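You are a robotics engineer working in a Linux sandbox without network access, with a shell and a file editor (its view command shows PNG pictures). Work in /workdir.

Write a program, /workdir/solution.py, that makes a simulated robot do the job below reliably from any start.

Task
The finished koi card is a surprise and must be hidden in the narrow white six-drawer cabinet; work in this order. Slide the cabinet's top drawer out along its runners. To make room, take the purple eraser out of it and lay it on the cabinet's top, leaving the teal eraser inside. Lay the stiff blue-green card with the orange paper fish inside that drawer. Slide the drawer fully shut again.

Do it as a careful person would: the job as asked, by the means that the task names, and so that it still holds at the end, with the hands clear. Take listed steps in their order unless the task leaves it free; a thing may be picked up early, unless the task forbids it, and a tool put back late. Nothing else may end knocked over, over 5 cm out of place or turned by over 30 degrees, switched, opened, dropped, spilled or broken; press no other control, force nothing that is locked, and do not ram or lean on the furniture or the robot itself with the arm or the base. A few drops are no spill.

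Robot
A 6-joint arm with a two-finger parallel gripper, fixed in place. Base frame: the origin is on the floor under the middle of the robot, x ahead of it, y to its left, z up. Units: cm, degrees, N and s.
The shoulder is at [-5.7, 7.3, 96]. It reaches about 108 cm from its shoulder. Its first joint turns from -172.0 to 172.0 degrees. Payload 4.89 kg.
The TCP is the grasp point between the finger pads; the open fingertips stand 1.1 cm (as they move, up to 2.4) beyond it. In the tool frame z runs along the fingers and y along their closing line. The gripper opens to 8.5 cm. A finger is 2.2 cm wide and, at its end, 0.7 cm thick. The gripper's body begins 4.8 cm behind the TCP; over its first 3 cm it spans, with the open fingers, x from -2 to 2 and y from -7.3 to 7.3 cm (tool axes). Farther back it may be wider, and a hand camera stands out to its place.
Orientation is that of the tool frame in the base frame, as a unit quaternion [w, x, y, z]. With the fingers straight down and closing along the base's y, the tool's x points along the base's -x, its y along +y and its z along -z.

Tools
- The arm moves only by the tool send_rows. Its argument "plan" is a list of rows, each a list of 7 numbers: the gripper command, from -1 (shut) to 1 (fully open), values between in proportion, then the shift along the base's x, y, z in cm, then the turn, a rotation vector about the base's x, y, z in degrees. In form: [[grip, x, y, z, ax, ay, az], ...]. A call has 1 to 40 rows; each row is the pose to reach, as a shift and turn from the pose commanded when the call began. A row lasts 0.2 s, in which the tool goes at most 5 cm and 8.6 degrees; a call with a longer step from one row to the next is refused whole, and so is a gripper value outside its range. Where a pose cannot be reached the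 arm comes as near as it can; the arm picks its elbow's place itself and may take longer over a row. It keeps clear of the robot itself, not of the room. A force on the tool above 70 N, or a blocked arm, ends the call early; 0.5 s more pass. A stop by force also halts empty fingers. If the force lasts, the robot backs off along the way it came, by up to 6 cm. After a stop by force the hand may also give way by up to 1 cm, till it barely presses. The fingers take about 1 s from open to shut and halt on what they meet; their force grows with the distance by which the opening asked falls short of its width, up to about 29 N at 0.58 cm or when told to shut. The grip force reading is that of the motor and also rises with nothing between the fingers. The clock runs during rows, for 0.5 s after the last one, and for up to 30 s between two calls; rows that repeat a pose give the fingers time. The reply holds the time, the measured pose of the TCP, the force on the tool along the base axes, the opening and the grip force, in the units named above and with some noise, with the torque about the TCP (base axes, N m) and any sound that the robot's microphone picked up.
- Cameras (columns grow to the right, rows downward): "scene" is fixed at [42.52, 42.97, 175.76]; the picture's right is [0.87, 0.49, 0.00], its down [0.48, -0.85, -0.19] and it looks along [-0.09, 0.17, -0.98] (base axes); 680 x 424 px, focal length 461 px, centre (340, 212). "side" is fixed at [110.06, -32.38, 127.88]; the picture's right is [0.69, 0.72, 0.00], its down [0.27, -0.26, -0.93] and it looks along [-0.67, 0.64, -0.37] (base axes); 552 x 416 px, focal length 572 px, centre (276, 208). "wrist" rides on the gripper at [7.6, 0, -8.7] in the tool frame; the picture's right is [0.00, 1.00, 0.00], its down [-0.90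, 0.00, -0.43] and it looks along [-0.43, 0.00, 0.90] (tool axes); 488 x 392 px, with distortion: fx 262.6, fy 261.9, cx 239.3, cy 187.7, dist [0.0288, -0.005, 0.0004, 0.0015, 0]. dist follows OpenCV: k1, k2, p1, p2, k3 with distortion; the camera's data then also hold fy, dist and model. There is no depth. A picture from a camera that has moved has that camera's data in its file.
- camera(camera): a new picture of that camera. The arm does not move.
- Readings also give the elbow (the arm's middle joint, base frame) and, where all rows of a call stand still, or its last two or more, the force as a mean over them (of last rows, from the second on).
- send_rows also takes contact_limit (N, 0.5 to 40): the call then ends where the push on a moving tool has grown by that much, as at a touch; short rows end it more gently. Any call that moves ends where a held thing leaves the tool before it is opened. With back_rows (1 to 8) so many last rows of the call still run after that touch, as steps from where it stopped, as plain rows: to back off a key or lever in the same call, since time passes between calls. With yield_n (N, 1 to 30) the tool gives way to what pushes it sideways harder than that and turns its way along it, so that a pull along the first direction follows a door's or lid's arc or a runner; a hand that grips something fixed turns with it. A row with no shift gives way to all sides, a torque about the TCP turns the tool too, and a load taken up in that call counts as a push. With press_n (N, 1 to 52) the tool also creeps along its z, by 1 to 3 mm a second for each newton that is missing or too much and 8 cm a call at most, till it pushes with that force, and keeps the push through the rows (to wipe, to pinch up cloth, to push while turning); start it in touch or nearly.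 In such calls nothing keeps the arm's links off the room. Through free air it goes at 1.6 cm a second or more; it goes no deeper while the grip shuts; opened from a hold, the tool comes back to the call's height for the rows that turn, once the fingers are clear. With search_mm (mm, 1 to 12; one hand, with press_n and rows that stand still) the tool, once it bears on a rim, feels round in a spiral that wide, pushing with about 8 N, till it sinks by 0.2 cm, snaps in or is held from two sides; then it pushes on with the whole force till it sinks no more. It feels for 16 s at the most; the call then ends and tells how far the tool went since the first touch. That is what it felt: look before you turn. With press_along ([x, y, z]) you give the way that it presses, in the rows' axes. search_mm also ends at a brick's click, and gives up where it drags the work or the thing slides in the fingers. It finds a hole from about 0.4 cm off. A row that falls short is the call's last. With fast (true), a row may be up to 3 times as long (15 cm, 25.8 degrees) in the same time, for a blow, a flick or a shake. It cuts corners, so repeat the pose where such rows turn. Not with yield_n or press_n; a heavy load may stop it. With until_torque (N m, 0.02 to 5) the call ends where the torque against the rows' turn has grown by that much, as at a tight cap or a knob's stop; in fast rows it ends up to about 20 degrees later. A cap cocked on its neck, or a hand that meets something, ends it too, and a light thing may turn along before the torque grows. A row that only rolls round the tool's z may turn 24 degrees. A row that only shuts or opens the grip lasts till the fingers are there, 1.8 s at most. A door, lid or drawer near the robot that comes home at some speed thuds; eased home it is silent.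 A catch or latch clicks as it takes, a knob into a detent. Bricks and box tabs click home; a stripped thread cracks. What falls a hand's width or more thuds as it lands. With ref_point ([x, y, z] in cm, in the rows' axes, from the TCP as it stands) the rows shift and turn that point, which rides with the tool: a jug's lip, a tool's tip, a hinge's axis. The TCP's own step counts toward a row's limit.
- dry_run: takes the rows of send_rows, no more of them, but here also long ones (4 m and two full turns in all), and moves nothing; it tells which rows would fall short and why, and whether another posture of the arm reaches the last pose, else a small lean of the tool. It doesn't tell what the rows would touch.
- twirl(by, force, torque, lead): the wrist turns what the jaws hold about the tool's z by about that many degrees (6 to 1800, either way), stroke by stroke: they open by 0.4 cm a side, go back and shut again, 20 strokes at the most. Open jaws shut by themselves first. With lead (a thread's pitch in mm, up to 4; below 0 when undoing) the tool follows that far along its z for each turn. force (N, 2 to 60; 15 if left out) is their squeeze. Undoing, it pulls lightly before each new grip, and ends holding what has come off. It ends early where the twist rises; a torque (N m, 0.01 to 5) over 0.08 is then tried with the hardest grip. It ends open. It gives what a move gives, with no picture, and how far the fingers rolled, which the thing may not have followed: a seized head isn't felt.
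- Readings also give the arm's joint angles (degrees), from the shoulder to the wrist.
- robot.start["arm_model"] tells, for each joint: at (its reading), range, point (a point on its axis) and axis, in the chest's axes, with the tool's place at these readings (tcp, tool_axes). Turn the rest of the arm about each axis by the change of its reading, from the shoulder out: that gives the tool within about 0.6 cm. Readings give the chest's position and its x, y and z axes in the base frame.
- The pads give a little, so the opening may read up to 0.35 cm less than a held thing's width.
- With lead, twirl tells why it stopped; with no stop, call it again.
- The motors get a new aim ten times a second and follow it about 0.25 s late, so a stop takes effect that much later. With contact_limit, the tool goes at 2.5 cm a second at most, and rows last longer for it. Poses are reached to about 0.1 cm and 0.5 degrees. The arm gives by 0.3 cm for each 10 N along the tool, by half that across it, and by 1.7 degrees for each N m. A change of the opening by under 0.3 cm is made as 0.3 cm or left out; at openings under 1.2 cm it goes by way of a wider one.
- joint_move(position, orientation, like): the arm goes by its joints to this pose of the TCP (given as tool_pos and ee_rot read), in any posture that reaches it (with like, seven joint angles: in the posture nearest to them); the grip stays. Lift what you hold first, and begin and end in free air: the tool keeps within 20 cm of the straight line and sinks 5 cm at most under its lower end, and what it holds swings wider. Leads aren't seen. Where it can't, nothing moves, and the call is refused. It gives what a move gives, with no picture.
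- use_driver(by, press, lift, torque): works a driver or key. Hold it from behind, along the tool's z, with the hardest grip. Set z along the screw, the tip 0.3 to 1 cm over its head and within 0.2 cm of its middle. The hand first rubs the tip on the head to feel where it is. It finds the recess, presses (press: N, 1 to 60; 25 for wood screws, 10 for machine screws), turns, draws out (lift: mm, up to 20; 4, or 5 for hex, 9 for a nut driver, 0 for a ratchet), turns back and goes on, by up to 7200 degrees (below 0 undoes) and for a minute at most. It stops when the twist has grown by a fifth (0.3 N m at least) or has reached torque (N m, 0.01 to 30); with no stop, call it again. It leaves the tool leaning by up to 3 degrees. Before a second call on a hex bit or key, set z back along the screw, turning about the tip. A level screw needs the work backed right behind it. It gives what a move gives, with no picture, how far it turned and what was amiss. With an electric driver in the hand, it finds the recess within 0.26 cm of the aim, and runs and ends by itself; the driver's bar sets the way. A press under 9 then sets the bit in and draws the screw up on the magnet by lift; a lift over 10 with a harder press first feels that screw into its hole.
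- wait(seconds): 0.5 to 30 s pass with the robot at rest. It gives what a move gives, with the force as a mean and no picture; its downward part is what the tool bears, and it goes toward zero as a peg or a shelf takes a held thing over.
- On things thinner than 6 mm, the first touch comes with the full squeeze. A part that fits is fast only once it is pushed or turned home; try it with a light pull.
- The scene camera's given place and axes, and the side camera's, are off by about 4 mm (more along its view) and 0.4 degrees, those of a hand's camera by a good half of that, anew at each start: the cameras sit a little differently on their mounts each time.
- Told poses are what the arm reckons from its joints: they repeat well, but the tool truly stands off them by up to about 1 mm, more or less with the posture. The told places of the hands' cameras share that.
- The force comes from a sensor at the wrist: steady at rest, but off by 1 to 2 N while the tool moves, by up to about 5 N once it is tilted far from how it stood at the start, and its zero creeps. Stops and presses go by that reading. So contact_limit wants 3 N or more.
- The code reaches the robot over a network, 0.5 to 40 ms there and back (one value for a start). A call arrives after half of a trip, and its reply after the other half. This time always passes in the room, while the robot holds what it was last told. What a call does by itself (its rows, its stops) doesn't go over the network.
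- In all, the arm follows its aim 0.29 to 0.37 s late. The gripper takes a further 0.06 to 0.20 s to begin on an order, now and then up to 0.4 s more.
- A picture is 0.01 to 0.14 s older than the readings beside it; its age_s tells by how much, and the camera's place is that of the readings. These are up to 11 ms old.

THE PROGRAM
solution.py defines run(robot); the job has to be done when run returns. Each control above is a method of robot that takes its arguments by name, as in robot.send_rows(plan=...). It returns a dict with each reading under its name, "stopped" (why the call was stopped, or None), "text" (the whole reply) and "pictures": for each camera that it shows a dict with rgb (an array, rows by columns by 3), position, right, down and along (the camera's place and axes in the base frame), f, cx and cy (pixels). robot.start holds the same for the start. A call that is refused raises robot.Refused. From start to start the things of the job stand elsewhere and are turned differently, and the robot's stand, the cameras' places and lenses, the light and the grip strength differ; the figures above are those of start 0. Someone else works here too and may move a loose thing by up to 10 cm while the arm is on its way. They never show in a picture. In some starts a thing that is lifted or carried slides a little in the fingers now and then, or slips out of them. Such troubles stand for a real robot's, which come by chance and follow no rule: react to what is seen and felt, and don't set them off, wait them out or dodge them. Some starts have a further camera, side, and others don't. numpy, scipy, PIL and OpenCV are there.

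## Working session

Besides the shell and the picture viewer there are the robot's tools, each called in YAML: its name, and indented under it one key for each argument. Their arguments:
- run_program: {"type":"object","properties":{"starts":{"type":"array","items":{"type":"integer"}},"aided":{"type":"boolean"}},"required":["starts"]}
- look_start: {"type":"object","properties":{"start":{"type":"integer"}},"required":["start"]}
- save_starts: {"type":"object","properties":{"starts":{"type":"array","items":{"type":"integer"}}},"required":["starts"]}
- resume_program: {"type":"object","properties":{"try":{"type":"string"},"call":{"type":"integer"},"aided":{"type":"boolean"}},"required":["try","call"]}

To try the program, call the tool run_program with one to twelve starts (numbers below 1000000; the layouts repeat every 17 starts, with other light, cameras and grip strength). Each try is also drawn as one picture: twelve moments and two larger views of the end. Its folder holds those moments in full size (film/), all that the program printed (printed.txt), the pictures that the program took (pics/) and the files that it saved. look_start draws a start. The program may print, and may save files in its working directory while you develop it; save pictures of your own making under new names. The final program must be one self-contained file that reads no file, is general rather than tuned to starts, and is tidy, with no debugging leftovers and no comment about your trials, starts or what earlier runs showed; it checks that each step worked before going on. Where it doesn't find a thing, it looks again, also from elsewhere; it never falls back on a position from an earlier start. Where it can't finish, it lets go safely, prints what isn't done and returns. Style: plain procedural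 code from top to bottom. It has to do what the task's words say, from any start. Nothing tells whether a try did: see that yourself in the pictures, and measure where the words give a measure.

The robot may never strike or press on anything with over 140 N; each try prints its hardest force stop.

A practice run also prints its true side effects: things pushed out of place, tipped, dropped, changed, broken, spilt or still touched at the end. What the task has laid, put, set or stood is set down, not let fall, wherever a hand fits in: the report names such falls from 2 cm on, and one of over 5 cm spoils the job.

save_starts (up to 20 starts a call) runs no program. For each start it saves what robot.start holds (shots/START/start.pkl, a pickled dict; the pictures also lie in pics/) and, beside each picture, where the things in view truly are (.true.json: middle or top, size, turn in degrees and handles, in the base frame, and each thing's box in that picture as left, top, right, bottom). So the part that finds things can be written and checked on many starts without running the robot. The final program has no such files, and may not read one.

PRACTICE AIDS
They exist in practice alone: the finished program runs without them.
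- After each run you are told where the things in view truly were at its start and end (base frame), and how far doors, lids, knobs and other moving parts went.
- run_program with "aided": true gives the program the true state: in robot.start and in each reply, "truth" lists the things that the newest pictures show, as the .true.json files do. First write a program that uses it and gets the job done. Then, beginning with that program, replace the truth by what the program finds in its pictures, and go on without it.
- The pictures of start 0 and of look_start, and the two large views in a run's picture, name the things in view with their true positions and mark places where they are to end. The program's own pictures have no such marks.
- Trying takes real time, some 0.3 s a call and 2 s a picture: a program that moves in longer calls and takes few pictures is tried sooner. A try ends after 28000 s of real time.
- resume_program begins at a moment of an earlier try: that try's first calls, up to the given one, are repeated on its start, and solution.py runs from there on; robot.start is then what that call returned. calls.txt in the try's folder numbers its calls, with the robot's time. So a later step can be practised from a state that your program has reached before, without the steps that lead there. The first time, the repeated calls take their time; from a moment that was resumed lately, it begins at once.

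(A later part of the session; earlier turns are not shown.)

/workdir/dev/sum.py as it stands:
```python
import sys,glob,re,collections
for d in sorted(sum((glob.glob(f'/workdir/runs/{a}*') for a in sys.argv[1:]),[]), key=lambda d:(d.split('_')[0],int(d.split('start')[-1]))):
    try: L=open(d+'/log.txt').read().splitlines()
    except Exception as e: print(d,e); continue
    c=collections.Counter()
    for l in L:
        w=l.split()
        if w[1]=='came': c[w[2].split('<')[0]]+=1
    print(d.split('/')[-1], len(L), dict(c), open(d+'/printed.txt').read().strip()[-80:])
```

run_program:
  starts: [113,114,115,116,117,118,119,120,121,122,123,124]
  aided: true

```text
start 113: the program ran to its end; ended at 295 s after 108 calls; force stops 0; side effects: none; picture: runs/018_start113/film.png
truly, at the start (base frame, cm): top paper cabinet drawer middle [32.0, 87.9, 62.6], slid to 0.0 (shut 0.0, open 36.5); paper cabinet top top [32.0, 97.1, 72.0], turned 0.0 degrees; koi slider card middle [43.2, 93.7, 72.2], turned -65.0 degrees
truly, at the end (base frame, cm): top paper cabinet drawer middle [32.0, 87.9, 62.6], slid to 0.0 (shut 0.0, open 36.5); eraser middle [22.8, 86.3, 72.6], turned -179.0 degrees; paper cabinet top top [32.0, 97.1, 72.0], turned 0.0 degrees; koi slider card middle [38.3, 87.3, 60.1], turned -89.0 degrees; tape roll middle [32.0, 108.0, 74.3], turned 0.0 degrees; plywood square middle [64.0, 90.0, 78.2], turned 3.0 degrees; tape roll middle [25.6, 108.0, 74.3], turned 0.0 degrees; tape roll middle [38.4, 108.0, 74.3], turned 0.0 degrees; stamp platform lid middle [72.5, 73.4, 89.4], turned to 105.0 degrees (shut -1.0, open 105.0); tape stand middle [32.0, 108.0, 74.7], turned 0.0 degrees; marker cap middle [62.6, 103.3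, 91.2], turned 0.0 degrees; tape roll middle [19.2, 108.0, 74.3], turned 0.0 degrees; tape roll middle [44.8, 108.0, 74.3], turned 0.0 degrees; marker cap middle [60.2, 107.5, 91.2], turned 0.0 degrees; marker middle [62.6, 103.3, 85.8], turned 0.0 degrees
truly, parts that move: top paper cabinet drawer slides from 0 (shut) to 365 (open) mm: 0 at the start, 0 to 363.9 on the way, 0 at the end; paper koi slides from 0 (shut) to 86 (open) mm: 0 at the start, 0 to 0.4 on the way, 0.4 at the end; stamp platform lid turns from -1 (shut) to 105 (open) degrees: 105 at the start, 105 to 105 on the way, 105 at the end; second paper cabinet drawer slides from 0 (shut) to 365 (open) mm: 0 at the start, 0 to 0 on the way, 0 at the end; third paper cabinet drawer slides from 0 (shut) to 365 (open) mm: 0 at the start, 0 to 0 on the way, 0 at the end; fourth paper cabinet drawer slides from 0 (shut) to 365 (open) mm: 0 at the start, 0 to 0 on the way, 0 at the end
Done: the purple eraser lies on the cabinet and the card is shut in the top drawer.

start 114: the program ran to its end; ended at 282 s after 101 calls; force stops 0; side effects: none; picture: runs/018_start114/film.png
truly, at the start (base frame, cm): top paper cabinet drawer middle [27.0, 77.9, 62.6], slid to 0.0 (shut 0.0, open 36.5); paper cabinet top top [27.0, 87.1, 72.0], turned 0.0 degrees; koi slider card middle [22.1, 72.2, 72.2], turned -104.0 degrees; paper koi middle [23.4, 76.1, 72.5], slid to 0.0 (shut 0.0, open 8.6)
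truly, at the end (base frame, cm): top paper cabinet drawer middle [27.0, 77.9, 62.6], slid to 0.0 (shut 0.0, open 36.5); eraser middle [28.2, 84.7, 72.6], turned -28.0 degrees; paper cabinet top top [27.0, 87.1, 72.0], turned 0.0 degrees; koi slider card middle [34.3, 77.6, 60.1], turned 90.0 degrees; paper koi middle [33.9, 73.5, 60.4], slid to 0.0 (shut 0.0, open 8.6); plywood square middle [59.0, 80.0, 78.2], turned 3.0 degrees; tape roll middle [27.0, 98.0, 74.3], turned 0.0 degrees; tape roll middle [33.4, 98.0, 74.3], turned 0.0 degrees; tape roll middle [20.6, 98.0, 74.3], turned 0.0 degrees; stamp platform lid middle [67.5, 63.4, 89.4], turned to 105.0 degrees (shut -1.0, open 105.0); marker cap middle [57.6, 93.3, 91.2], turned 0.0 degrees; tape stand middle [27.0, 98.0, 74.7], turned 0.0 degrees; tape roll middle [39.8, 98.0, 74.3], turned 0.0 degrees; tape roll middle [14.2, 98.0, 74.3], turned 0.0 degrees; marker cap middle [55.2, 97.5, 91.2], turned 0.0 degrees; marker middle [57.6, 93.3, 85.8], turned 0.0 degrees
truly, parts that move: top paper cabinet drawer slides from 0 (shut) to 365 (open) mm: 0 at the start, 0 to 361.2 on the way, 0 at the end; paper koi slides from 0 (shut) to 86 (open) mm: 0 at the start, 0 to 0 on the way, 0 at the end; stamp platform lid turns from -1 (shut) to 105 (open) degrees: 105 at the start, 105 to 105 on the way, 105 at the end; second paper cabinet drawer slides from 0 (shut) to 365 (open) mm: 0 at the start, 0 to 0 on the way, 0 at the end; third paper cabinet drawer slides from 0 (shut) to 365 (open) mm: 0 at the start, 0 to 0 on the way, 0 at the end; fourth paper cabinet drawer slides from 0 (shut) to 365 (open) mm: 0 at the start, 0 to 0 on the way, 0 at the end
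Done: the purple eraser lies on the cabinet and the card is shut in the top drawer.

start 115: the program ran to its end; ended at 261 s after 89 calls; force stops 0; side effects: none; picture: runs/018_start115/film.png
truly, at the start (base frame, cm): top paper cabinet drawer middle [32.0, 82.9, 62.6], slid to 0.0 (shut 0.0, open 36.5); paper cabinet top top [32.0, 92.1, 72.0], turned 0.0 degrees; koi slider card middle [30.7, 76.0, 72.2], turned -67.0 degrees; stamp platform middle [72.5, 56.5, 79.1], turned 0.0 degrees
truly, at the end (base frame, cm): top paper cabinet drawer middle [32.0, 82.9, 62.6], slid to -0.0 (shut 0.0, open 36.5); eraser middle [41.1, 83.5, 72.6], turned 15.0 degrees; paper cabinet top top [32.0, 92.1, 72.0], turned 0.0 degrees; koi slider card middle [37.4, 82.2, 60.1], turned -90.0 degrees; tape roll middle [32.0, 103.0, 74.3], turned 0.0 degrees; plywood square middle [64.0, 85.0, 78.2], turned 3.0 degrees; tape roll middle [25.6, 103.0, 74.3], turned 0.0 degrees; tape roll middle [38.4, 103.0, 74.3], turned 0.0 degrees; stamp platform lid middle [72.5, 68.4, 89.4], turned to 105.0 degrees (shut -1.0, open 105.0); tape stand middle [32.0, 103.0, 74.7], turned 0.0 degrees; marker cap middle [62.6, 98.3, 91.2], turned 0.0 degrees; paper koi middle [37.7, 86.3, 60.4], slid to 0.01 (shut 0.0, open 8.6); tape roll middle [19.2, 103.0, 74.3], turned 0.0 degrees; tape roll middle [44.8, 103.0, 74.3], turned 0.0 degrees; marker cap middle [60.2, 102.5, 91.2], turned 0.0 degrees; marker middle [62.6, 98.3, 85.8], turned 0.0 degrees
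truly, parts that move: top paper cabinet drawer slides from 0 (shut) to 365 (open) mm: 0 at the start, 0 to 364.6 on the way, -0 at the end; paper koi slides from 0 (shut) to 86 (open) mm: 0 at the start, 0 to 0.1 on the way, 0.1 at the end; stamp platform lid turns from -1 (shut) to 105 (open) degrees: 105 at the start, 105 to 105 on the way, 105 at the end; second paper cabinet drawer slides from 0 (shut) to 365 (open) mm: 0 at the start, 0 to 0 on the way, 0 at the end; third paper cabinet drawer slides from 0 (shut) to 365 (open) mm: 0 at the start, 0 to 0 on the way, 0 at the end; fourth paper cabinet drawer slides from 0 (shut) to 365 (open) mm: 0 at the start, 0 to 0 on the way, 0 at the end
Done: the purple eraser lies on the cabinet and the card is shut in the top drawer.

start 116: the program ran to its end; ended at 302 s after 111 calls; force stops 0; side effects: none; picture: runs/018_start116/film.png
truly, at the start (base frame, cm): top paper cabinet drawer middle [37.0, 82.9, 62.6], slid to 0.0 (shut 0.0, open 36.5); paper cabinet top top [37.0, 92.1, 72.0], turned 0.0 degrees; koi slider card middle [40.8, 81.5, 72.2], turned 67.0 degrees
truly, at the end (base frame, cm): top paper cabinet drawer middle [37.0, 82.9, 62.6], slid to -0.0 (shut 0.0, open 36.5); eraser middle [29.9, 85.3, 72.6], turned 166.0 degrees; paper cabinet top top [37.0, 92.1, 72.0], turned 0.0 degrees; koi slider card middle [43.9, 82.4, 60.1], turned -90.0 degrees; plywood square middle [69.0, 85.0, 78.2], turned 3.0 degrees; tape roll middle [37.0, 103.0, 74.3], turned 0.0 degrees; stamp platform lid middle [77.5, 68.4, 89.4], turned to 105.0 degrees (shut -1.0, open 105.0); tape roll middle [43.4, 103.0, 74.3], turned 0.0 degrees; tape roll middle [30.6, 103.0, 74.3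], turned 0.0 degrees; marker cap middle [67.6, 98.3, 91.2], turned 0.0 degrees; tape stand middle [37.0, 103.0, 74.7], turned 0.0 degrees; paper koi middle [44.3, 86.5, 60.4], slid to 0.03 (shut 0.0, open 8.6); tape roll middle [49.8, 103.0, 74.3], turned 0.0 degrees; tape roll middle [24.2, 103.0, 74.3], turned 0.0 degrees; marker cap middle [65.2, 102.5, 91.2], turned 0.0 degrees; marker middle [67.6, 98.3, 85.8], turned 0.0 degrees
truly, parts that move: top paper cabinet drawer slides from 0 (shut) to 365 (open) mm: 0 at the start, 0 to 365 on the way, -0 at the end; paper koi slides from 0 (shut) to 86 (open) mm: 0 at the start, 0 to 0.4 on the way, 0.3 at the end; stamp platform lid turns from -1 (shut) to 105 (open) degrees: 105 at the start, 105 to 105 on the way, 105 at the end; second paper cabinet drawer slides from 0 (shut) to 365 (open) mm: 0 at the start, 0 to 0 on the way, 0 at the end; third paper cabinet drawer slides from 0 (shut) to 365 (open) mm: 0 at the start, 0 to 0 on the way, 0 at the end; fourth paper cabinet drawer slides from 0 (shut) to 365 (open) mm: 0 at the start, 0 to 0 on the way, 0 at the end
Done: the purple eraser lies on the cabinet and the card is shut in the top drawer.

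start 117: the program ran to its end; ended at 255 s after 89 calls; force stops 0; side effects: none; picture: runs/018_start117/film.png
truly, at the start (base frame, cm): top paper cabinet drawer middle [32.0, 87.9, 62.6], slid to 0.0 (shut 0.0, open 36.5); paper cabinet top top [32.0, 97.1, 72.0], turned 0.0 degrees; koi slider card middle [32.4, 89.0, 72.2], turned 10.0 degrees
truly, at the end (base frame, cm): top paper cabinet drawer middle [32.0, 87.9, 62.6], slid to -0.0 (shut 0.0, open 36.5); eraser middle [21.2, 80.2, 72.6], turned -49.0 degrees; paper cabinet top top [32.0, 97.1, 72.0], turned 0.0 degrees; koi slider card middle [38.0, 87.4, 60.1], turned -90.0 degrees; plywood square middle [64.0, 90.0, 78.2], turned 3.0 degrees; tape roll middle [32.0, 108.0, 74.3], turned 0.0 degrees; stamp platform lid middle [72.5, 73.4, 89.4], turned to 105.0 degrees (shut -1.0, open 105.0); tape roll middle [25.6, 108.0, 74.3], turned 0.0 degrees; tape roll middle [38.4, 108.0, 74.3], turned 0.0 degrees; marker cap middle [62.6, 103.3, 91.2], turned 0.0 degrees; tape stand middle [32.0, 108.0, 74.7], turned 0.0 degrees; paper koi middle [38.4, 91.5, 60.4], slid to 0.01 (shut 0.0, open 8.6); tape roll middle [19.2, 108.0, 74.3], turned 0.0 degrees; tape roll middle [44.8, 108.0, 74.3], turned 0.0 degrees; marker cap middle [60.2, 107.5, 91.2], turned 0.0 degrees; marker middle [62.6, 103.3, 85.8], turned 0.0 degrees
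truly, parts that move: top paper cabinet drawer slides from 0 (shut) to 365 (open) mm: 0 at the start, 0 to 363.2 on the way, -0 at the end; paper koi slides from 0 (shut) to 86 (open) mm: 0 at the start, 0 to 0.1 on the way, 0.1 at the end; stamp platform lid turns from -1 (shut) to 105 (open) degrees: 105 at the start, 105 to 105 on the way, 105 at the end; second paper cabinet drawer slides from 0 (shut) to 365 (open) mm: 0 at the start, 0 to 0 on the way, 0 at the end; third paper cabinet drawer slides from 0 (shut) to 365 (open) mm: 0 at the start, 0 to 0 on the way, 0 at the end; fourth paper cabinet drawer slides from 0 (shut) to 365 (open) mm: 0 at the start, 0 to 0 on the way, 0 at the end
Done: the purple eraser lies on the cabinet and the card is shut in the top drawer.

start 118: the program ran to its end; ended at 239 s after 84 calls; force stops 0; side effects: none; picture: runs/018_start118/film.png
truly, at the start (base frame, cm): top paper cabinet drawer middle [32.0, 77.9, 62.6], slid to 0.0 (shut 0.0, open 36.5); paper cabinet top top [32.0, 87.1, 72.0], turned 0.0 degrees; koi slider card middle [42.8, 70.7, 72.2], turned 0.0 degrees; paper koi middle [38.7, 71.0, 72.5], slid to 0.0 (shut 0.0, open 8.6)
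truly, at the end (base frame, cm): top paper cabinet drawer middle [32.0, 77.9, 62.6], slid to -0.0 (shut 0.0, open 36.5); eraser middle [31.0, 82.6, 72.6], turned 144.0 degrees; paper cabinet top top [32.0, 87.1, 72.0], turned 0.0 degrees; koi slider card middle [35.9, 77.6, 60.1], turned -91.0 degrees; plywood square middle [64.0, 80.0, 78.2], turned 3.0 degrees; tape roll middle [32.0, 98.0, 74.3], turned 0.0 degrees; stamp platform lid middle [72.5, 63.4, 89.4], turned to 105.0 degrees (shut -1.0, open 105.0); tape roll middle [38.4, 98.0, 74.3], turned 0.0 degrees; tape roll middle [25.6, 98.0, 74.3], turned 0.0 degrees; tape stand middle [32.0, 98.0, 74.7], turned 0.0 degrees; paper koi middle [36.4, 81.7, 60.4], slid to 0.01 (shut 0.0, open 8.6); tape roll middle [44.8, 98.0, 74.3], turned 0.0 degrees; tape roll middle [19.2, 98.0, 74.3], turned 0.0 degrees
truly, parts that move: top paper cabinet drawer slides from 0 (shut) to 365 (open) mm: 0 at the start, 0 to 362.3 on the way, -0 at the end; paper koi slides from 0 (shut) to 86 (open) mm: 0 at the start, 0 to 0.1 on the way, 0.1 at the end; stamp platform lid turns from -1 (shut) to 105 (open) degrees: 105 at the start, 105 to 105 on the way, 105 at the end; second paper cabinet drawer slides from 0 (shut) to 365 (open) mm: 0 at the start, 0 to 0 on the way, 0 at the end; third paper cabinet drawer slides from 0 (shut) to 365 (open) mm: 0 at the start, 0 to 0 on the way, 0 at the end; fourth paper cabinet drawer slides from 0 (shut) to 365 (open) mm: 0 at the start, 0 to 0 on the way, 0 at the end; marker carousel turns from 0 (shut) to 360 (open) degrees: 0 at the start, 0 to 0 on the way, 0 at the end
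Done: the purple eraser lies on the cabinet and the card is shut in the top drawer.

start 119: the program ran to its end; ended at 256 s after 89 calls; force stops 0; side effects: none; picture: runs/018_start119/film.png
truly, at the start (base frame, cm): top paper cabinet drawer middle [32.0, 87.9, 62.6], slid to 0.0 (shut 0.0, open 36.5); paper cabinet top top [32.0, 97.1, 72.0], turned 0.0 degrees; koi slider card middle [41.1, 81.3, 72.2], turned -35.0 degrees; paper koi middle [38.0, 84.0, 72.5], slid to 0.0 (shut 0.0, open 8.6)
truly, at the end (base frame, cm): top paper cabinet drawer middle [32.0, 87.9, 62.6], slid to -0.0 (shut 0.0, open 36.5); eraser middle [23.0, 86.5, 72.6], turned 37.0 degrees; paper cabinet top top [32.0, 97.1, 72.0], turned 0.0 degrees; koi slider card middle [38.3, 87.7, 60.1], turned -90.0 degrees; plywood square middle [64.0, 90.0, 78.2], turned 3.0 degrees; tape roll middle [32.0, 108.0, 74.3], turned 0.0 degrees; stamp platform lid middle [72.5, 73.4, 89.4], turned to 105.0 degrees (shut -1.0, open 105.0); tape roll middle [38.4, 108.0, 74.3], turned 0.0 degrees; tape roll middle [25.6, 108.0, 74.3], turned 0.0 degrees; marker cap middle [62.6, 103.3, 91.2], turned 0.0 degrees; tape stand middle [32.0, 108.0, 74.7], turned 0.0 degrees; paper koi middle [38.7, 91.8, 60.4], slid to 0.01 (shut 0.0, open 8.6); tape roll middle [44.8, 108.0, 74.3], turned 0.0 degrees; tape roll middle [19.2, 108.0, 74.3], turned 0.0 degrees; marker cap middle [60.2, 107.5, 91.2], turned 0.0 degrees; marker middle [62.6, 103.3, 85.8], turned 0.0 degrees
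truly, parts that move: top paper cabinet drawer slides from 0 (shut) to 365 (open) mm: 0 at the start, 0 to 360.9 on the way, -0 at the end; paper koi slides from 0 (shut) to 86 (open) mm: 0 at the start, 0 to 0.1 on the way, 0.1 at the end; stamp platform lid turns from -1 (shut) to 105 (open) degrees: 105 at the start, 105 to 105 on the way, 105 at the end; second paper cabinet drawer slides from 0 (shut) to 365 (open) mm: 0 at the start, 0 to 0 on the way, 0 at the end; third paper cabinet drawer slides from 0 (shut) to 365 (open) mm: 0 at the start, 0 to 0 on the way, 0 at the end; fourth paper cabinet drawer slides from 0 (shut) to 365 (open) mm: 0 at the start, 0 to 0 on the way, 0 at the end
Done: the purple eraser lies on the cabinet and the card is shut in the top drawer.

start 120: the program ran to its end; ended at 243 s after 85 calls; force stops 0; side effects: none; picture: runs/018_start120/film.png
truly, at the start (base frame, cm): top paper cabinet drawer middle [32.0, 82.9, 62.6], slid to 0.0 (shut 0.0, open 36.5); paper cabinet top top [32.0, 92.1, 72.0], turned 0.0 degrees; koi slider card middle [28.0, 84.7, 72.2], turned -124.0 degrees
truly, at the end (base frame, cm): top paper cabinet drawer middle [32.0, 82.9, 62.6], slid to -0.0 (shut 0.0, open 36.5); eraser middle [41.0, 81.5, 72.6], turned -15.0 degrees; paper cabinet top top [32.0, 92.1, 72.0], turned 0.0 degrees; koi slider card middle [35.5, 82.5, 60.1], turned 90.0 degrees; paper koi middle [35.1, 78.4, 60.4], slid to 0.03 (shut 0.0, open 8.6); plywood square middle [64.0, 85.0, 78.2], turned 3.0 degrees; tape roll middle [32.0, 103.0, 74.3], turned 0.0 degrees; stamp platform lid middle [72.5, 68.4, 89.4], turned to 105.0 degrees (shut -1.0, open 105.0); tape roll middle [38.4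, 103.0, 74.3], turned 0.0 degrees; tape roll middle [25.6, 103.0, 74.3], turned 0.0 degrees; marker cap middle [62.6, 98.3, 91.2], turned 0.0 degrees; tape stand middle [32.0, 103.0, 74.7], turned 0.0 degrees; tape roll middle [44.8, 103.0, 74.3], turned 0.0 degrees; marker cap middle [60.2, 102.5, 91.2], turned 0.0 degrees; tape roll middle [19.2, 103.0, 74.3], turned 0.0 degrees; marker middle [62.6, 98.3, 85.8], turned 0.0 degrees
truly, parts that move: top paper cabinet drawer slides from 0 (shut) to 365 (open) mm: 0 at the start, 0 to 362 on the way, -0 at the end; paper koi slides from 0 (shut) to 86 (open) mm: 0 at the start, 0 to 0.3 on the way, 0.3 at the end; stamp platform lid turns from -1 (shut) to 105 (open) degrees: 105 at the start, 105 to 105 on the way, 105 at the end; second paper cabinet drawer slides from 0 (shut) to 365 (open) mm: 0 at the start, 0 to 0 on the way, 0 at the end; third paper cabinet drawer slides from 0 (shut) to 365 (open) mm: 0 at the start, 0 to 0 on the way, 0 at the end; fourth paper cabinet drawer slides from 0 (shut) to 365 (open) mm: 0 at the start, 0 to 0 on the way, 0 at the end
Done: the purple eraser lies on the cabinet and the card is shut in the top drawer.

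start 121: the program ran to its end; ended at 265 s after 90 calls; force stops 0; side effects: none; picture: runs/018_start121/film.png
truly, at the start (base frame, cm): top paper cabinet drawer middle [37.0, 82.9, 62.6], slid to 0.0 (shut 0.0, open 36.5); paper cabinet top top [37.0, 92.1, 72.0], turned 0.0 degrees; koi slider card middle [42.7, 75.4, 72.2], turned 96.0 degrees
truly, at the end (base frame, cm): top paper cabinet drawer middle [37.0, 82.9, 62.6], slid to -0.0 (shut 0.0, open 36.5); eraser middle [33.8, 87.7, 72.6], turned 168.0 degrees; paper cabinet top top [37.0, 92.1, 72.0], turned 0.0 degrees; koi slider card middle [42.2, 82.5, 60.1], turned 90.0 degrees; paper koi middle [41.8, 78.4, 60.4], slid to 0.0 (shut 0.0, open 8.6); tape roll middle [37.0, 103.0, 74.3], turned 0.0 degrees; plywood square middle [69.0, 85.0, 78.2], turned 3.0 degrees; tape roll middle [30.6, 103.0, 74.3], turned 0.0 degrees; tape roll middle [43.4, 103.0, 74.3], turned 0.0 degrees; stamp platform lid middle [77.5, 68.4, 89.4], turned to 105.0 degrees (shut -1.0, open 105.0); tape stand middle [37.0, 103.0, 74.7], turned 0.0 degrees; marker cap middle [67.6, 98.3, 91.2], turned 0.0 degrees; tape roll middle [24.2, 103.0, 74.3], turned 0.0 degrees; tape roll middle [49.8, 103.0, 74.3], turned 0.0 degrees; marker cap middle [65.2, 102.5, 91.2], turned 0.0 degrees; marker middle [67.6, 98.3, 85.8], turned 0.0 degrees
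truly, parts that move: top paper cabinet drawer slides from 0 (shut) to 365 (open) mm: 0 at the start, 0 to 361.5 on the way, -0 at the end; paper koi slides from 0 (shut) to 86 (open) mm: 0 at the start, 0 to 0.1 on the way, 0 at the end; stamp platform lid turns from -1 (shut) to 105 (open) degrees: 105 at the start, 105 to 105 on the way, 105 at the end; second paper cabinet drawer slides from 0 (shut) to 365 (open) mm: 0 at the start, 0 to 0 on the way, 0 at the end; third paper cabinet drawer slides from 0 (shut) to 365 (open) mm: 0 at the start, 0 to 0 on the way, 0 at the end; fourth paper cabinet drawer slides from 0 (shut) to 365 (open) mm: 0 at the start, 0 to 0 on the way, 0 at the end
Done: the purple eraser lies on the cabinet and the card is shut in the top drawer.

start 122: the program ran to its end; ended at 257 s after 89 calls; force stops 0; side effects: none; picture: runs/018_start122/film.png
truly, at the start (base frame, cm): top paper cabinet drawer middle [32.0, 77.9, 62.6], slid to 0.0 (shut 0.0, open 36.5); paper cabinet top top [32.0, 87.1, 72.0], turned 0.0 degrees; koi slider card middle [27.8, 83.8, 72.2], turned -70.0 degrees; stamp platform middle [72.5, 51.5, 79.1], turned 0.0 degrees; stamp platform lid middle [72.5, 63.4, 89.4], turned to 105.0 degrees (shut -1.0, open 105.0)
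truly, at the end (base frame, cm): top paper cabinet drawer middle [32.0, 77.9, 62.6], slid to -0.0 (shut 0.0, open 36.5); eraser middle [37.0, 72.9, 72.6], turned 164.0 degrees; paper cabinet top top [32.0, 87.1, 72.0], turned 0.0 degrees; koi slider card middle [37.4, 77.3, 60.1], turned -90.0 degrees; tape roll middle [32.0, 98.0, 74.3], turned 0.0 degrees; plywood square middle [64.0, 80.0, 78.2], turned 3.0 degrees; tape roll middle [25.6, 98.0, 74.3], turned 0.0 degrees; tape roll middle [38.4, 98.0, 74.3], turned 0.0 degrees; tape stand middle [32.0, 98.0, 74.7], turned 0.0 degrees; marker cap middle [62.6, 93.3, 91.2], turned 0.0 degrees; stamp platform lid middle [72.5, 63.4, 89.4], turned to 105.0 degrees (shut -1.0, open 105.0); paper koi middle [37.8, 81.4, 60.4], slid to 0.01 (shut 0.0, open 8.6); tape roll middle [19.2, 98.0, 74.3], turned 0.0 degrees; tape roll middle [44.8, 98.0, 74.3], turned 0.0 degrees; marker cap middle [60.2, 97.5, 91.2], turned 0.0 degrees; marker middle [62.6, 93.3, 85.8], turned 0.0 degrees
truly, parts that move: top paper cabinet drawer slides from 0 (shut) to 365 (open) mm: 0 at the start, 0 to 356.1 on the way, -0 at the end; stamp platform lid turns from -1 (shut) to 105 (open) degrees: 105 at the start, 105 to 105 on the way, 105 at the end; paper koi slides from 0 (shut) to 86 (open) mm: 0 at the start, 0 to 0.1 on the way, 0.1 at the end; second paper cabinet drawer slides from 0 (shut) to 365 (open) mm: 0 at the start, 0 to 0 on the way, 0 at the end; third paper cabinet drawer slides from 0 (shut) to 365 (open) mm: 0 at the start, 0 to 0 on the way, 0 at the end; fourth paper cabinet drawer slides from 0 (shut) to 365 (open) mm: 0 at the start, 0 to 0 on the way, 0 at the end
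Done: the purple eraser lies on the cabinet and the card is shut in the top drawer.

start 123: the program ran to its end; ended at 266 s after 93 calls; force stops 0; side effects: none; picture: runs/018_start123/film.png
truly, at the start (base frame, cm): top paper cabinet drawer middle [32.0, 82.9, 62.6], slid to 0.0 (shut 0.0, open 36.5); paper cabinet top top [32.0, 92.1, 72.0], turned 0.0 degrees; koi slider card middle [21.8, 85.1, 72.2], turned 2.0 degrees; paper koi middle [17.7, 85.4, 72.5], slid to 0.0 (shut 0.0, open 8.6)
truly, at the end (base frame, cm): top paper cabinet drawer middle [32.0, 82.9, 62.6], slid to -0.0 (shut 0.0, open 36.5); eraser middle [35.0, 85.3, 72.6], turned 162.0 degrees; paper cabinet top top [32.0, 92.1, 72.0], turned 0.0 degrees; koi slider card middle [39.0, 82.5, 60.1], turned -90.0 degrees; plywood square middle [64.0, 85.0, 78.2], turned 3.0 degrees; tape roll middle [32.0, 103.0, 74.3], turned 0.0 degrees; stamp platform lid middle [72.5, 68.4, 89.4], turned to 105.0 degrees (shut -1.0, open 105.0); tape roll middle [38.4, 103.0, 74.3], turned 0.0 degrees; tape roll middle [25.6, 103.0, 74.3], turned 0.0 degrees; marker cap middle [62.6, 98.3, 91.2], turned 0.0 degrees; tape stand middle [32.0, 103.0, 74.7], turned 0.0 degrees; tape roll middle [44.8, 103.0, 74.3], turned 0.0 degrees; tape roll middle [19.2, 103.0, 74.3], turned 0.0 degrees; marker cap middle [60.2, 102.5, 91.2], turned 0.0 degrees; marker middle [62.6, 98.3, 85.8], turned 0.0 degrees
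truly, parts that move: top paper cabinet drawer slides from 0 (shut) to 365 (open) mm: 0 at the start, 0 to 364.6 on the way, -0 at the end; paper koi slides from 0 (shut) to 86 (open) mm: 0 at the start, 0 to 1 on the way, 1 at the end; stamp platform lid turns from -1 (shut) to 105 (open) degrees: 105 at the start, 105 to 105 on the way, 105 at the end; second paper cabinet drawer slides from 0 (shut) to 365 (open) mm: 0 at the start, 0 to 0 on the way, 0 at the end; third paper cabinet drawer slides from 0 (shut) to 365 (open) mm: 0 at the start, 0 to 0 on the way, 0 at the end; fourth paper cabinet drawer slides from 0 (shut) to 365 (open) mm: 0 at the start, 0 to 0 on the way, 0 at the end
Done: the purple eraser lies on the cabinet and the card is shut in the top drawer.

start 124: the program ran to its end; ended at 281 s after 102 calls; force stops 0; side effects: none; picture: runs/018_start124/film.png
truly, at the start (base frame, cm): top paper cabinet drawer middle [37.0, 82.9, 62.6], slid to 0.0 (shut 0.0, open 36.5); paper cabinet top top [37.0, 92.1, 72.0], turned 0.0 degrees; koi slider card middle [34.3, 85.1, 72.2], turned -3.0 degrees
truly, at the end (base frame, cm): top paper cabinet drawer middle [37.0, 82.9, 62.6], slid to 0.0 (shut 0.0, open 36.5); eraser middle [47.9, 81.5, 72.6], turned 121.0 degrees; paper cabinet top top [37.0, 92.1, 72.0], turned 0.0 degrees; koi slider card middle [43.3, 82.3, 60.1], turned -90.0 degrees; plywood square middle [69.0, 85.0, 78.2], turned 3.0 degrees; tape roll middle [37.0, 103.0, 74.3], turned 0.0 degrees; tape roll middle [30.6, 103.0, 74.3], turned 0.0 degrees; tape roll middle [43.4, 103.0, 74.3], turned 0.0 degrees; stamp platform lid middle [77.5, 68.4, 89.4], turned to 105.0 degrees (shut -1.0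, open 105.0); marker cap middle [67.6, 98.3, 91.2], turned 0.0 degrees; tape stand middle [37.0, 103.0, 74.7], turned 0.0 degrees; tape roll middle [24.2, 103.0, 74.3], turned 0.0 degrees; tape roll middle [49.8, 103.0, 74.3], turned 0.0 degrees; marker cap middle [65.2, 102.5, 91.2], turned 0.0 degrees; marker middle [67.6, 98.3, 85.8], turned 0.0 degrees
truly, parts that move: top paper cabinet drawer slides from 0 (shut) to 365 (open) mm: 0 at the start, 0 to 364 on the way, 0 at the end; paper koi slides from 0 (shut) to 86 (open) mm: 0 at the start, 0 to 0.1 on the way, 0.1 at the end; stamp platform lid turns from -1 (shut) to 105 (open) degrees: 105 at the start, 105 to 105 on the way, 105 at the end; second paper cabinet drawer slides from 0 (shut) to 365 (open) mm: 0 at the start, 0 to 0 on the way, 0 at the end; third paper cabinet drawer slides from 0 (shut) to 365 (open) mm: 0 at the start, 0 to 0 on the way, 0 at the end; fourth paper cabinet drawer slides from 0 (shut) to 365 (open) mm: 0 at the start, 0 to 0 on the way, 0 at the end
Done: the purple eraser lies on the cabinet and the card is shut in the top drawer.
```

```bash
cd /workdir && python3 dev/sum.py 018 | cut -c1-200; grep -l "left the tool\|blocked\|SHORT" runs/01[3-8]*/log.txt | while read f; do echo $f; grep "left the tool\|blocked\|SHORT" $f | cut -c1-170; done
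```

```text
018_start113 108 {'find_cabinet': 1, 'look_at_top': 8, 'look_in_drawer': 4, 'close_in': 1, 'drag_card': 4, 'pinch_card': 1} e: the purple eraser lies on the cabinet and the card is shut in the top dra
018_start114 101 {'find_cabinet': 1, 'look_at_top': 7, 'look_in_drawer': 4, 'close_in': 1, 'drag_card': 3, 'pinch_card': 1} e: the purple eraser lies on the cabinet and the card is shut in the top dra
018_start115 89 {'find_cabinet': 1, 'look_at_top': 6, 'look_in_drawer': 4, 'close_in': 1, 'drag_card': 2, 'pinch_card': 1} e: the purple eraser lies on the cabinet and the card is shut in the top draw
018_start116 111 {'find_cabinet': 1, 'look_at_top': 9, 'look_in_drawer': 4, 'close_in': 1, 'drag_card': 5, 'pinch_card': 1} e: the purple eraser lies on the cabinet and the card is shut in the top dra
018_start117 89 {'find_cabinet': 1, 'look_at_top': 6, 'look_in_drawer': 4, 'close_in': 1, 'drag_card': 2, 'pinch_card': 1} e: the purple eraser lies on the cabinet and the card is shut in the top draw
018_start118 84 {'find_cabinet': 1, 'look_at_top': 6, 'look_in_drawer': 4, 'close_in': 1, 'drag_card': 2, 'pinch_card': 1} e: the purple eraser lies on the cabinet and the card is shut in the top draw
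018_start119 89 {'find_cabinet': 1, 'look_at_top': 6, 'look_in_drawer': 4, 'close_in': 1, 'drag_card': 2, 'pinch_card': 1} e: the purple eraser lies on the cabinet and the card is shut in the top draw
018_start120 85 {'find_cabinet': 1, 'look_at_top': 6, 'look_in_drawer': 4, 'close_in': 1, 'drag_card': 2, 'pinch_card': 1} e: the purple eraser lies on the cabinet and the card is shut in the top draw
018_start121 90 {'find_cabinet': 1, 'look_at_top': 6, 'look_in_drawer': 4, 'close_in': 1, 'drag_card': 2, 'pinch_card': 1} e: the purple eraser lies on the cabinet and the card is shut in the top draw
018_start122 89 {'find_cabinet': 1, 'look_at_top': 6, 'look_in_drawer': 4, 'close_in': 1, 'drag_card': 2, 'pinch_card': 1} e: the purple eraser lies on the cabinet and the card is shut in the top draw
018_start123 93 {'find_cabinet': 1, 'look_at_top': 7, 'look_in_drawer': 4, 'close_in': 1, 'drag_card': 3, 'pinch_card': 1} e: the purple eraser lies on the cabinet and the card is shut in the top draw
018_start124 102 {'find_cabinet': 1, 'look_at_top': 8, 'look_in_drawer': 4, 'close_in': 1, 'drag_card': 4, 'pinch_card': 1} e: the purple eraser lies on the cabinet and the card is shut in the top dra
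runs/013_start3/log.txt
 25 send pick_eraser<take_out_eraser t77 p(-2.7,-9.23,77.21) F(1,-0,-0.3) w0.0 g19 STOP 15: the held thing left the tool [heard: thud] era(-2.6,-9.2,61.4,164,t0)
runs/013_start33/log.txt
 26 send lay_eraser<take_out_eraser t82 p(-0.9,18.01,77.14) F(0,-1,0.5) w0.0 g19 STOP 24: the held thing left the tool era(-1.4,18.2,72.6,145,t0)
runs/014_start105/log.txt
 26 send pick_eraser<take_out_eraser t74 p(-2.6,-9.23,75.56) F(-0,-0,-0.1) w0.0 g28 STOP 14: the held thing left the tool [heard: thud] era(-2.5,-9.0,60.5,-158,t0)
runs/014_start107/log.txt
 26 send lay_eraser<take_out_eraser t76 p(0.8,-21.86,76.56) F(-1,-0,0.0) w0.0 g32 STOP 4: the held thing left the tool [heard: thud] era(-0.3,-24.7,60.5,-153,t0)
 41 send lay_eraser<take_out_eraser t109 p(1.6,-18.83,76.42) F(-1,0,0.6) w0.0 g33 STOP 5: the held thing left the tool [heard: thud] era(0.8,-21.6,60.5,-153,t0)
runs/014_start108/log.txt
 24 send pick_eraser<take_out_eraser t78 p(-3.5,0.17,63.56) F(0,-1,-1.4) w8.48 g0 STOP 9: the arm was blocked (forearm on something outside)
runs/016_start108/log.txt
 30 send pick_eraser<take_out_eraser t85 p(-4.0,-1.68,64.23) F(0,0,-1.1) w0.0 g19 STOP 4: the held thing left the tool
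runs/018_start113/log.txt
 68 send shift<drag_card<slide_card<hide_card t165 p(6.8,3.39,75.95) F(0,0,0.2) w3.56 g0 STOP 3: the held thing left the tool
runs/018_start118/log.txt
 65 send lay_card<hide_card t171 p(0.6,-23.20,69.94) F(2,-0,0.2) w0.0 g25 STOP 17: the held thing left the tool koi(3.6,-23.1,60.1,-91,t0)
runs/018_start120/log.txt
 66 send lay_card<hide_card t176 p(-0.0,-23.15,70.02) F(1,4,0.7) w0.0 g32 STOP 16: the held thing left the tool koi(3.3,-23.1,60.1,90,t0)
```

```bash
cd /workdir && for s in 118 120 119; do echo == $s; grep "pinch_card\|lay_card" runs/018_start$s/log.txt | grep -v "swing\|travel" | sed 's/<hide_card//; s/era([^)]*)//g' | cut -c1-170; done; for s in 113 116 124; do echo == $s;  grep "came look_at_top\|drag_card" runs/018_start$s/log.txt | grep -v "swing\|travel\|set_grip\|shift<" | sed 's/<hide_card//; s/<slide_card//; s/era([^)]*)//g; s/<survey_top<seek_card//' | cut -c1-120 | tail -n +3; done
```

```text
== 118
 58 came pinch_card  koi(4.5,1.8,72.2,-1,t0) 
 59 send pinch_card t144 p(4.8,-7.31,75.16) F(-1,-0,-0.9) w4.99 g0
 60 send pinch_card t148 p(4.8,-3.06,73.76) F(0,-1,-1.6) w4.99 g0
 61 send set_grip<pinch_card t150 p(4.8,-3.06,73.76) F(0,-1,-1.8) w1.99 g0
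 62 send set_grip<pinch_card t152 p(4.8,-3.06,73.77) F(0,-1,-1.8) w0.36 g29 koi(4.5,2.1,73.0,-1,t8)
 63 send lay_card t160 p(-2.8,-19.62,77.96) F(2,-1,-1.6) w0.36 g28 koi(-0.9,-16.6,74.0,-46,t49)
 64 send lay_card t165 p(-4.9,-23.13,78.64) F(2,-1,-0.2) w0.36 g28 koi(-1.2,-22.9,74.9,-90,t45)
 65 send lay_card t171 p(0.6,-23.20,69.94) F(2,-0,0.2) w0.0 g25 STOP 17: the held thing left the tool koi(3.6,-23.1,60.1,-91,t0)
== 120
 59 came pinch_card  koi(-5.3,1.5,72.2,-180,t0) 
 60 send pinch_card t149 p(-5.1,-7.64,75.07) F(-1,-3,-1.0) w5.04 g0
 61 send pinch_card t153 p(-5.1,-3.14,73.67) F(-1,-3,-1.6) w5.04 g0
 62 send set_grip<pinch_card t155 p(-5.1,-3.14,73.67) F(-1,-3,-1.5) w2.05 g0
 63 send set_grip<pinch_card t157 p(-5.1,-3.14,73.67) F(-1,-3,-1.6) w0.37 g38 koi(-5.3,1.8,72.9,-180,t8)
 64 send lay_card t166 p(-2.7,-19.49,77.85) F(-0,1,0.1) w0.37 g39 koi(-0.8,-16.7,74.1,133,t50)
 65 send lay_card t170 p(-4.9,-23.13,78.43) F(1,4,0.1) w0.37 g38 koi(-1.3,-23.0,74.8,90,t45)
 66 send lay_card t176 p(-0.0,-23.15,70.02) F(1,4,0.7) w0.0 g32 STOP 16: the held thing left the tool koi(3.3,-23.1,60.1,90,t0)
== 119
 58 came pinch_card koi(4.7,1.7,72.2,0,t0) 
 59 send pinch_card t146 p(5.0,-7.61,75.04) F(-1,2,-1.1) w5.0 g0
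 60 send pinch_card t150 p(5.0,-3.16,73.72) F(-1,2,-0.8) w5.0 g0
 61 send set_grip<pinch_card t152 p(5.0,-3.16,73.72) F(-1,2,-1.0) w2.0 g0
 62 send set_grip<pinch_card t154 p(5.0,-3.16,73.72) F(-1,2,-0.6) w0.36 g23 koi(4.7,2.0,73.0,0,t8)
 63 send lay_card t163 p(-2.8,-19.56,77.77) F(-1,1,0.2) w0.36 g22 koi(-1.0,-16.6,74.0,-47,t49)
 64 send lay_card t168 p(-4.9,-23.05,78.40) F(-0,0,-1.1) w0.36 g23 koi(-1.3,-22.8,74.8,-90,t45)
 65 send lay_card t175 p(3.3,-23.15,68.79) F(-0,0,-1.1) w0.36 g23 koi(6.9,-22.9,65.1,-90,t45)
 66 send lay_card t178 p(3.3,-23.12,67.47) F(0,1,0.2) w0.36 g23 STOP 12: touch koi(7.0,-22.9,63.8,-90,t45)
 67 send set_grip<lay_card t180 p(3.3,-23.12,67.46) F(-0,1,-0.5) w1.6 g0
 68 send lay_card t181 p(3.8,-23.11,66.94) F(-0,1,-0.6) w4.0 g0 koi(7.0,-22.9,62.9,-90,t32)
 69 send lay_card t186 p(-1.0,-23.06,63.64) F(0,1,-0.3) w4.0 g0 koi(6.2,-22.9,60.1,-90,t0)
 70 send shift<lay_card t188 p(-1.0,-23.10,68.62) F(1,1,-1.3) w4.0 g0
== 113
 35 came drag_card koi(11.6,19.3,72.2,-65,t0)
 37 send drag_card t100 p(10.2,16.56,76.13) F(-1,-1,0.0) w3.63 g0
 38 send drag_card t103 p(10.2,16.58,74.88) F(-1,-1,0.8) w3.63 g0 STOP 9: touch
 39 send drag_card t111 p(8.3,6.60,74.83) F(1,-3,10.2) w3.56 g1 koi(7.5,9.6,72.2,-17,t0)
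 40 send drag_card t114 p(6.7,3.49,74.82) F(-4,1,11.7) w3.6 g2 koi(5.1,6.2,72.2,-4,t0)
 43 came look_at_top  koi(5.1,6.2,72.2,-4,t0) 
 45 came drag_card  koi(5.1,6.2,72.2,-4,t0) 
 47 send drag_card t125 p(7.1,8.32,75.84) F(-0,0,0.8) w3.63 g0 koi(8.2,12.1,72.2,11,t0)
 48 send drag_card t128 p(7.1,8.32,74.66) F(-0,0,1.4) w3.63 g0 STOP 9: touch
 49 send drag_card t130 p(7.1,4.08,74.62) F(-0,4,10.0) w3.69 g1 koi(7.9,8.0,72.2,14,t0)
 52 came look_at_top  koi(7.9,7.9,72.2,14,t0) 
 54 came drag_card  koi(7.9,7.9,72.2,14,t0) 
 56 send drag_card t142 p(8.3,9.46,75.84) F(0,0,0.4) w3.63 g0
 57 send drag_card t144 p(8.3,9.42,74.63) F(0,0,1.5) w3.63 g0 STOP 8: touch
 58 send drag_card t147 p(6.0,7.07,74.61) F(-4,-1,11.1) w3.56 g1 koi(5.0,5.8,72.2,2,t0)
 61 came look_at_top  koi(5.0,5.8,72.2,2,t0) 
 63 came drag_card  koi(5.0,5.8,72.2,2,t0) 
 65 send drag_card t159 p(6.8,7.72,75.85) F(-0,0,0.6) w3.63 g0
 66 send drag_card t161 p(6.8,7.71,74.65) F(-0,0,1.5) w3.69 g0 STOP 9: touch
 67 send drag_card t164 p(6.9,3.55,74.60) F(-1,3,12.1) w3.69 g4 koi(5.0,2.1,72.2,-0,t0)
 70 came look_at_top  koi(5.0,2.0,72.2,-0,t0) 
 94 came look_at_top  koi(6.4,-23.4,60.1,-89,t0) 
108 came look_at_top<shut_drawer  koi(6.6,12.9,60.1,-89,t0)
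== 116
 35 came drag_card  koi(3.6,12.3,72.2,67,t0)
 37 send drag_card t100 p(3.9,13.09,75.86) F(1,1,-0.5) w3.65 g0
 38 send drag_card t102 p(3.9,13.09,74.75) F(1,1,1.0) w3.69 g1 STOP 8: touch
 39 send drag_card t110 p(2.9,6.16,74.73) F(-3,0,9.7) w3.65 g1 koi(2.0,6.2,72.2,4,t0)
 42 came look_at_top  koi(2.0,6.1,72.2,4,t0) 
 44 came drag_card  koi(4.2,10.6,72.2,12,t0) 
 46 came look_at_top  koi(4.2,10.6,72.2,12,t0) 
 48 came drag_card  koi(4.2,10.6,72.2,12,t0) 
 50 send drag_card t129 p(5.2,11.91,75.88) F(0,1,0.1) w3.65 g0
 51 send drag_card t132 p(5.2,11.92,74.75) F(1,0,0.9) w3.65 g0 STOP 9: touch
 52 send drag_card t135 p(5.9,7.18,74.71) F(-4,1,10.5) w3.69 g1 koi(4.7,6.2,72.2,2,t0)
 55 came look_at_top  koi(4.8,6.1,72.2,2,t0) 
 57 came drag_card  koi(4.8,6.1,72.2,2,t0) 
 59 send drag_card t147 p(6.9,7.79,75.86) F(0,0,-0.1) w3.65 g0
 60 send drag_card t150 p(6.9,7.76,74.76) F(1,0,0.6) w3.65 g0 STOP 9: touch
 61 send drag_card t153 p(7.1,3.56,74.74) F(2,4,9.2) w3.65 g2 koi(4.6,2.5,72.2,0,t0)
 64 came look_at_top  koi(4.6,2.4,72.2,0,t0) 
 66 came drag_card  koi(4.6,2.4,72.2,0,t0) 
 68 send drag_card t164 p(6.7,3.98,75.88) F(0,1,0.0) w3.57 g0
 69 send drag_card t167 p(6.8,4.07,74.74) F(-0,1,0.7) w3.61 g0 STOP 9: touch
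 70 send drag_card t168 p(6.9,3.63,74.73) F(1,4,10.2) w3.65 g2 koi(4.6,2.0,72.2,0,t0)
 73 came look_at_top  koi(4.6,1.8,72.2,0,t0) 
 97 came look_at_top  koi(7.0,-23.1,60.1,-90,t0) 
111 came look_at_top<shut_drawer  koi(6.7,13.2,60.1,-90,t0)
== 124
 35 came drag_card  koi(-2.6,15.7,72.2,-3,t0)
 37 send drag_card t102 p(0.4,15.41,75.85) F(-1,0,0.3) w3.68 g0
 38 send drag_card t104 p(0.4,15.41,74.65) F(-0,0,1.3) w3.68 g0 STOP 9: touch
 39 send drag_card t110 p(1.5,5.68,74.66) F(-2,4,9.8) w3.36 g2 koi(-2.1,6.9,72.2,-2,t0)
 42 came look_at_top  koi(-2.1,6.7,72.2,-2,t0) 
 44 came drag_card  koi(-0.2,11.8,72.2,7,t0) 
 46 came look_at_top  koi(-0.1,12.1,72.2,8,t0) 
 48 came drag_card  koi(-0.1,12.1,72.2,8,t0)
 50 send drag_card t127 p(1.6,14.28,75.78) F(-0,0,-0.1) w3.6 g0
 51 send drag_card t129 p(1.6,14.21,74.68) F(-1,-0,0.9) w3.64 g0 STOP 9: touch
 52 send drag_card t132 p(0.5,7.69,74.63) F(0,3,10.4) w3.68 g2 koi(-1.4,6.0,72.2,-0,t0)
 55 came look_at_top  koi(-1.4,5.9,72.2,-0,t0) 
 57 came drag_card  koi(-1.4,5.9,72.2,-0,t0) 
 59 send drag_card t143 p(0.6,7.79,75.87) F(-0,-1,0.4) w3.64 g0
 60 send drag_card t146 p(0.6,7.78,74.66) F(-0,0,1.2) w3.64 g0 STOP 10: touch
 61 send drag_card t148 p(0.5,3.62,74.61) F(-1,5,10.7) w3.72 g2 koi(-1.5,1.9,72.2,-0,t0)
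 64 came look_at_top  koi(-1.5,1.7,72.2,-0,t0) 
 88 came look_at_top  koi(6.3,-23.4,60.1,-90,t0) 
102 came look_at_top<shut_drawer  koi(6.4,12.9,60.1,-90,t0)
```

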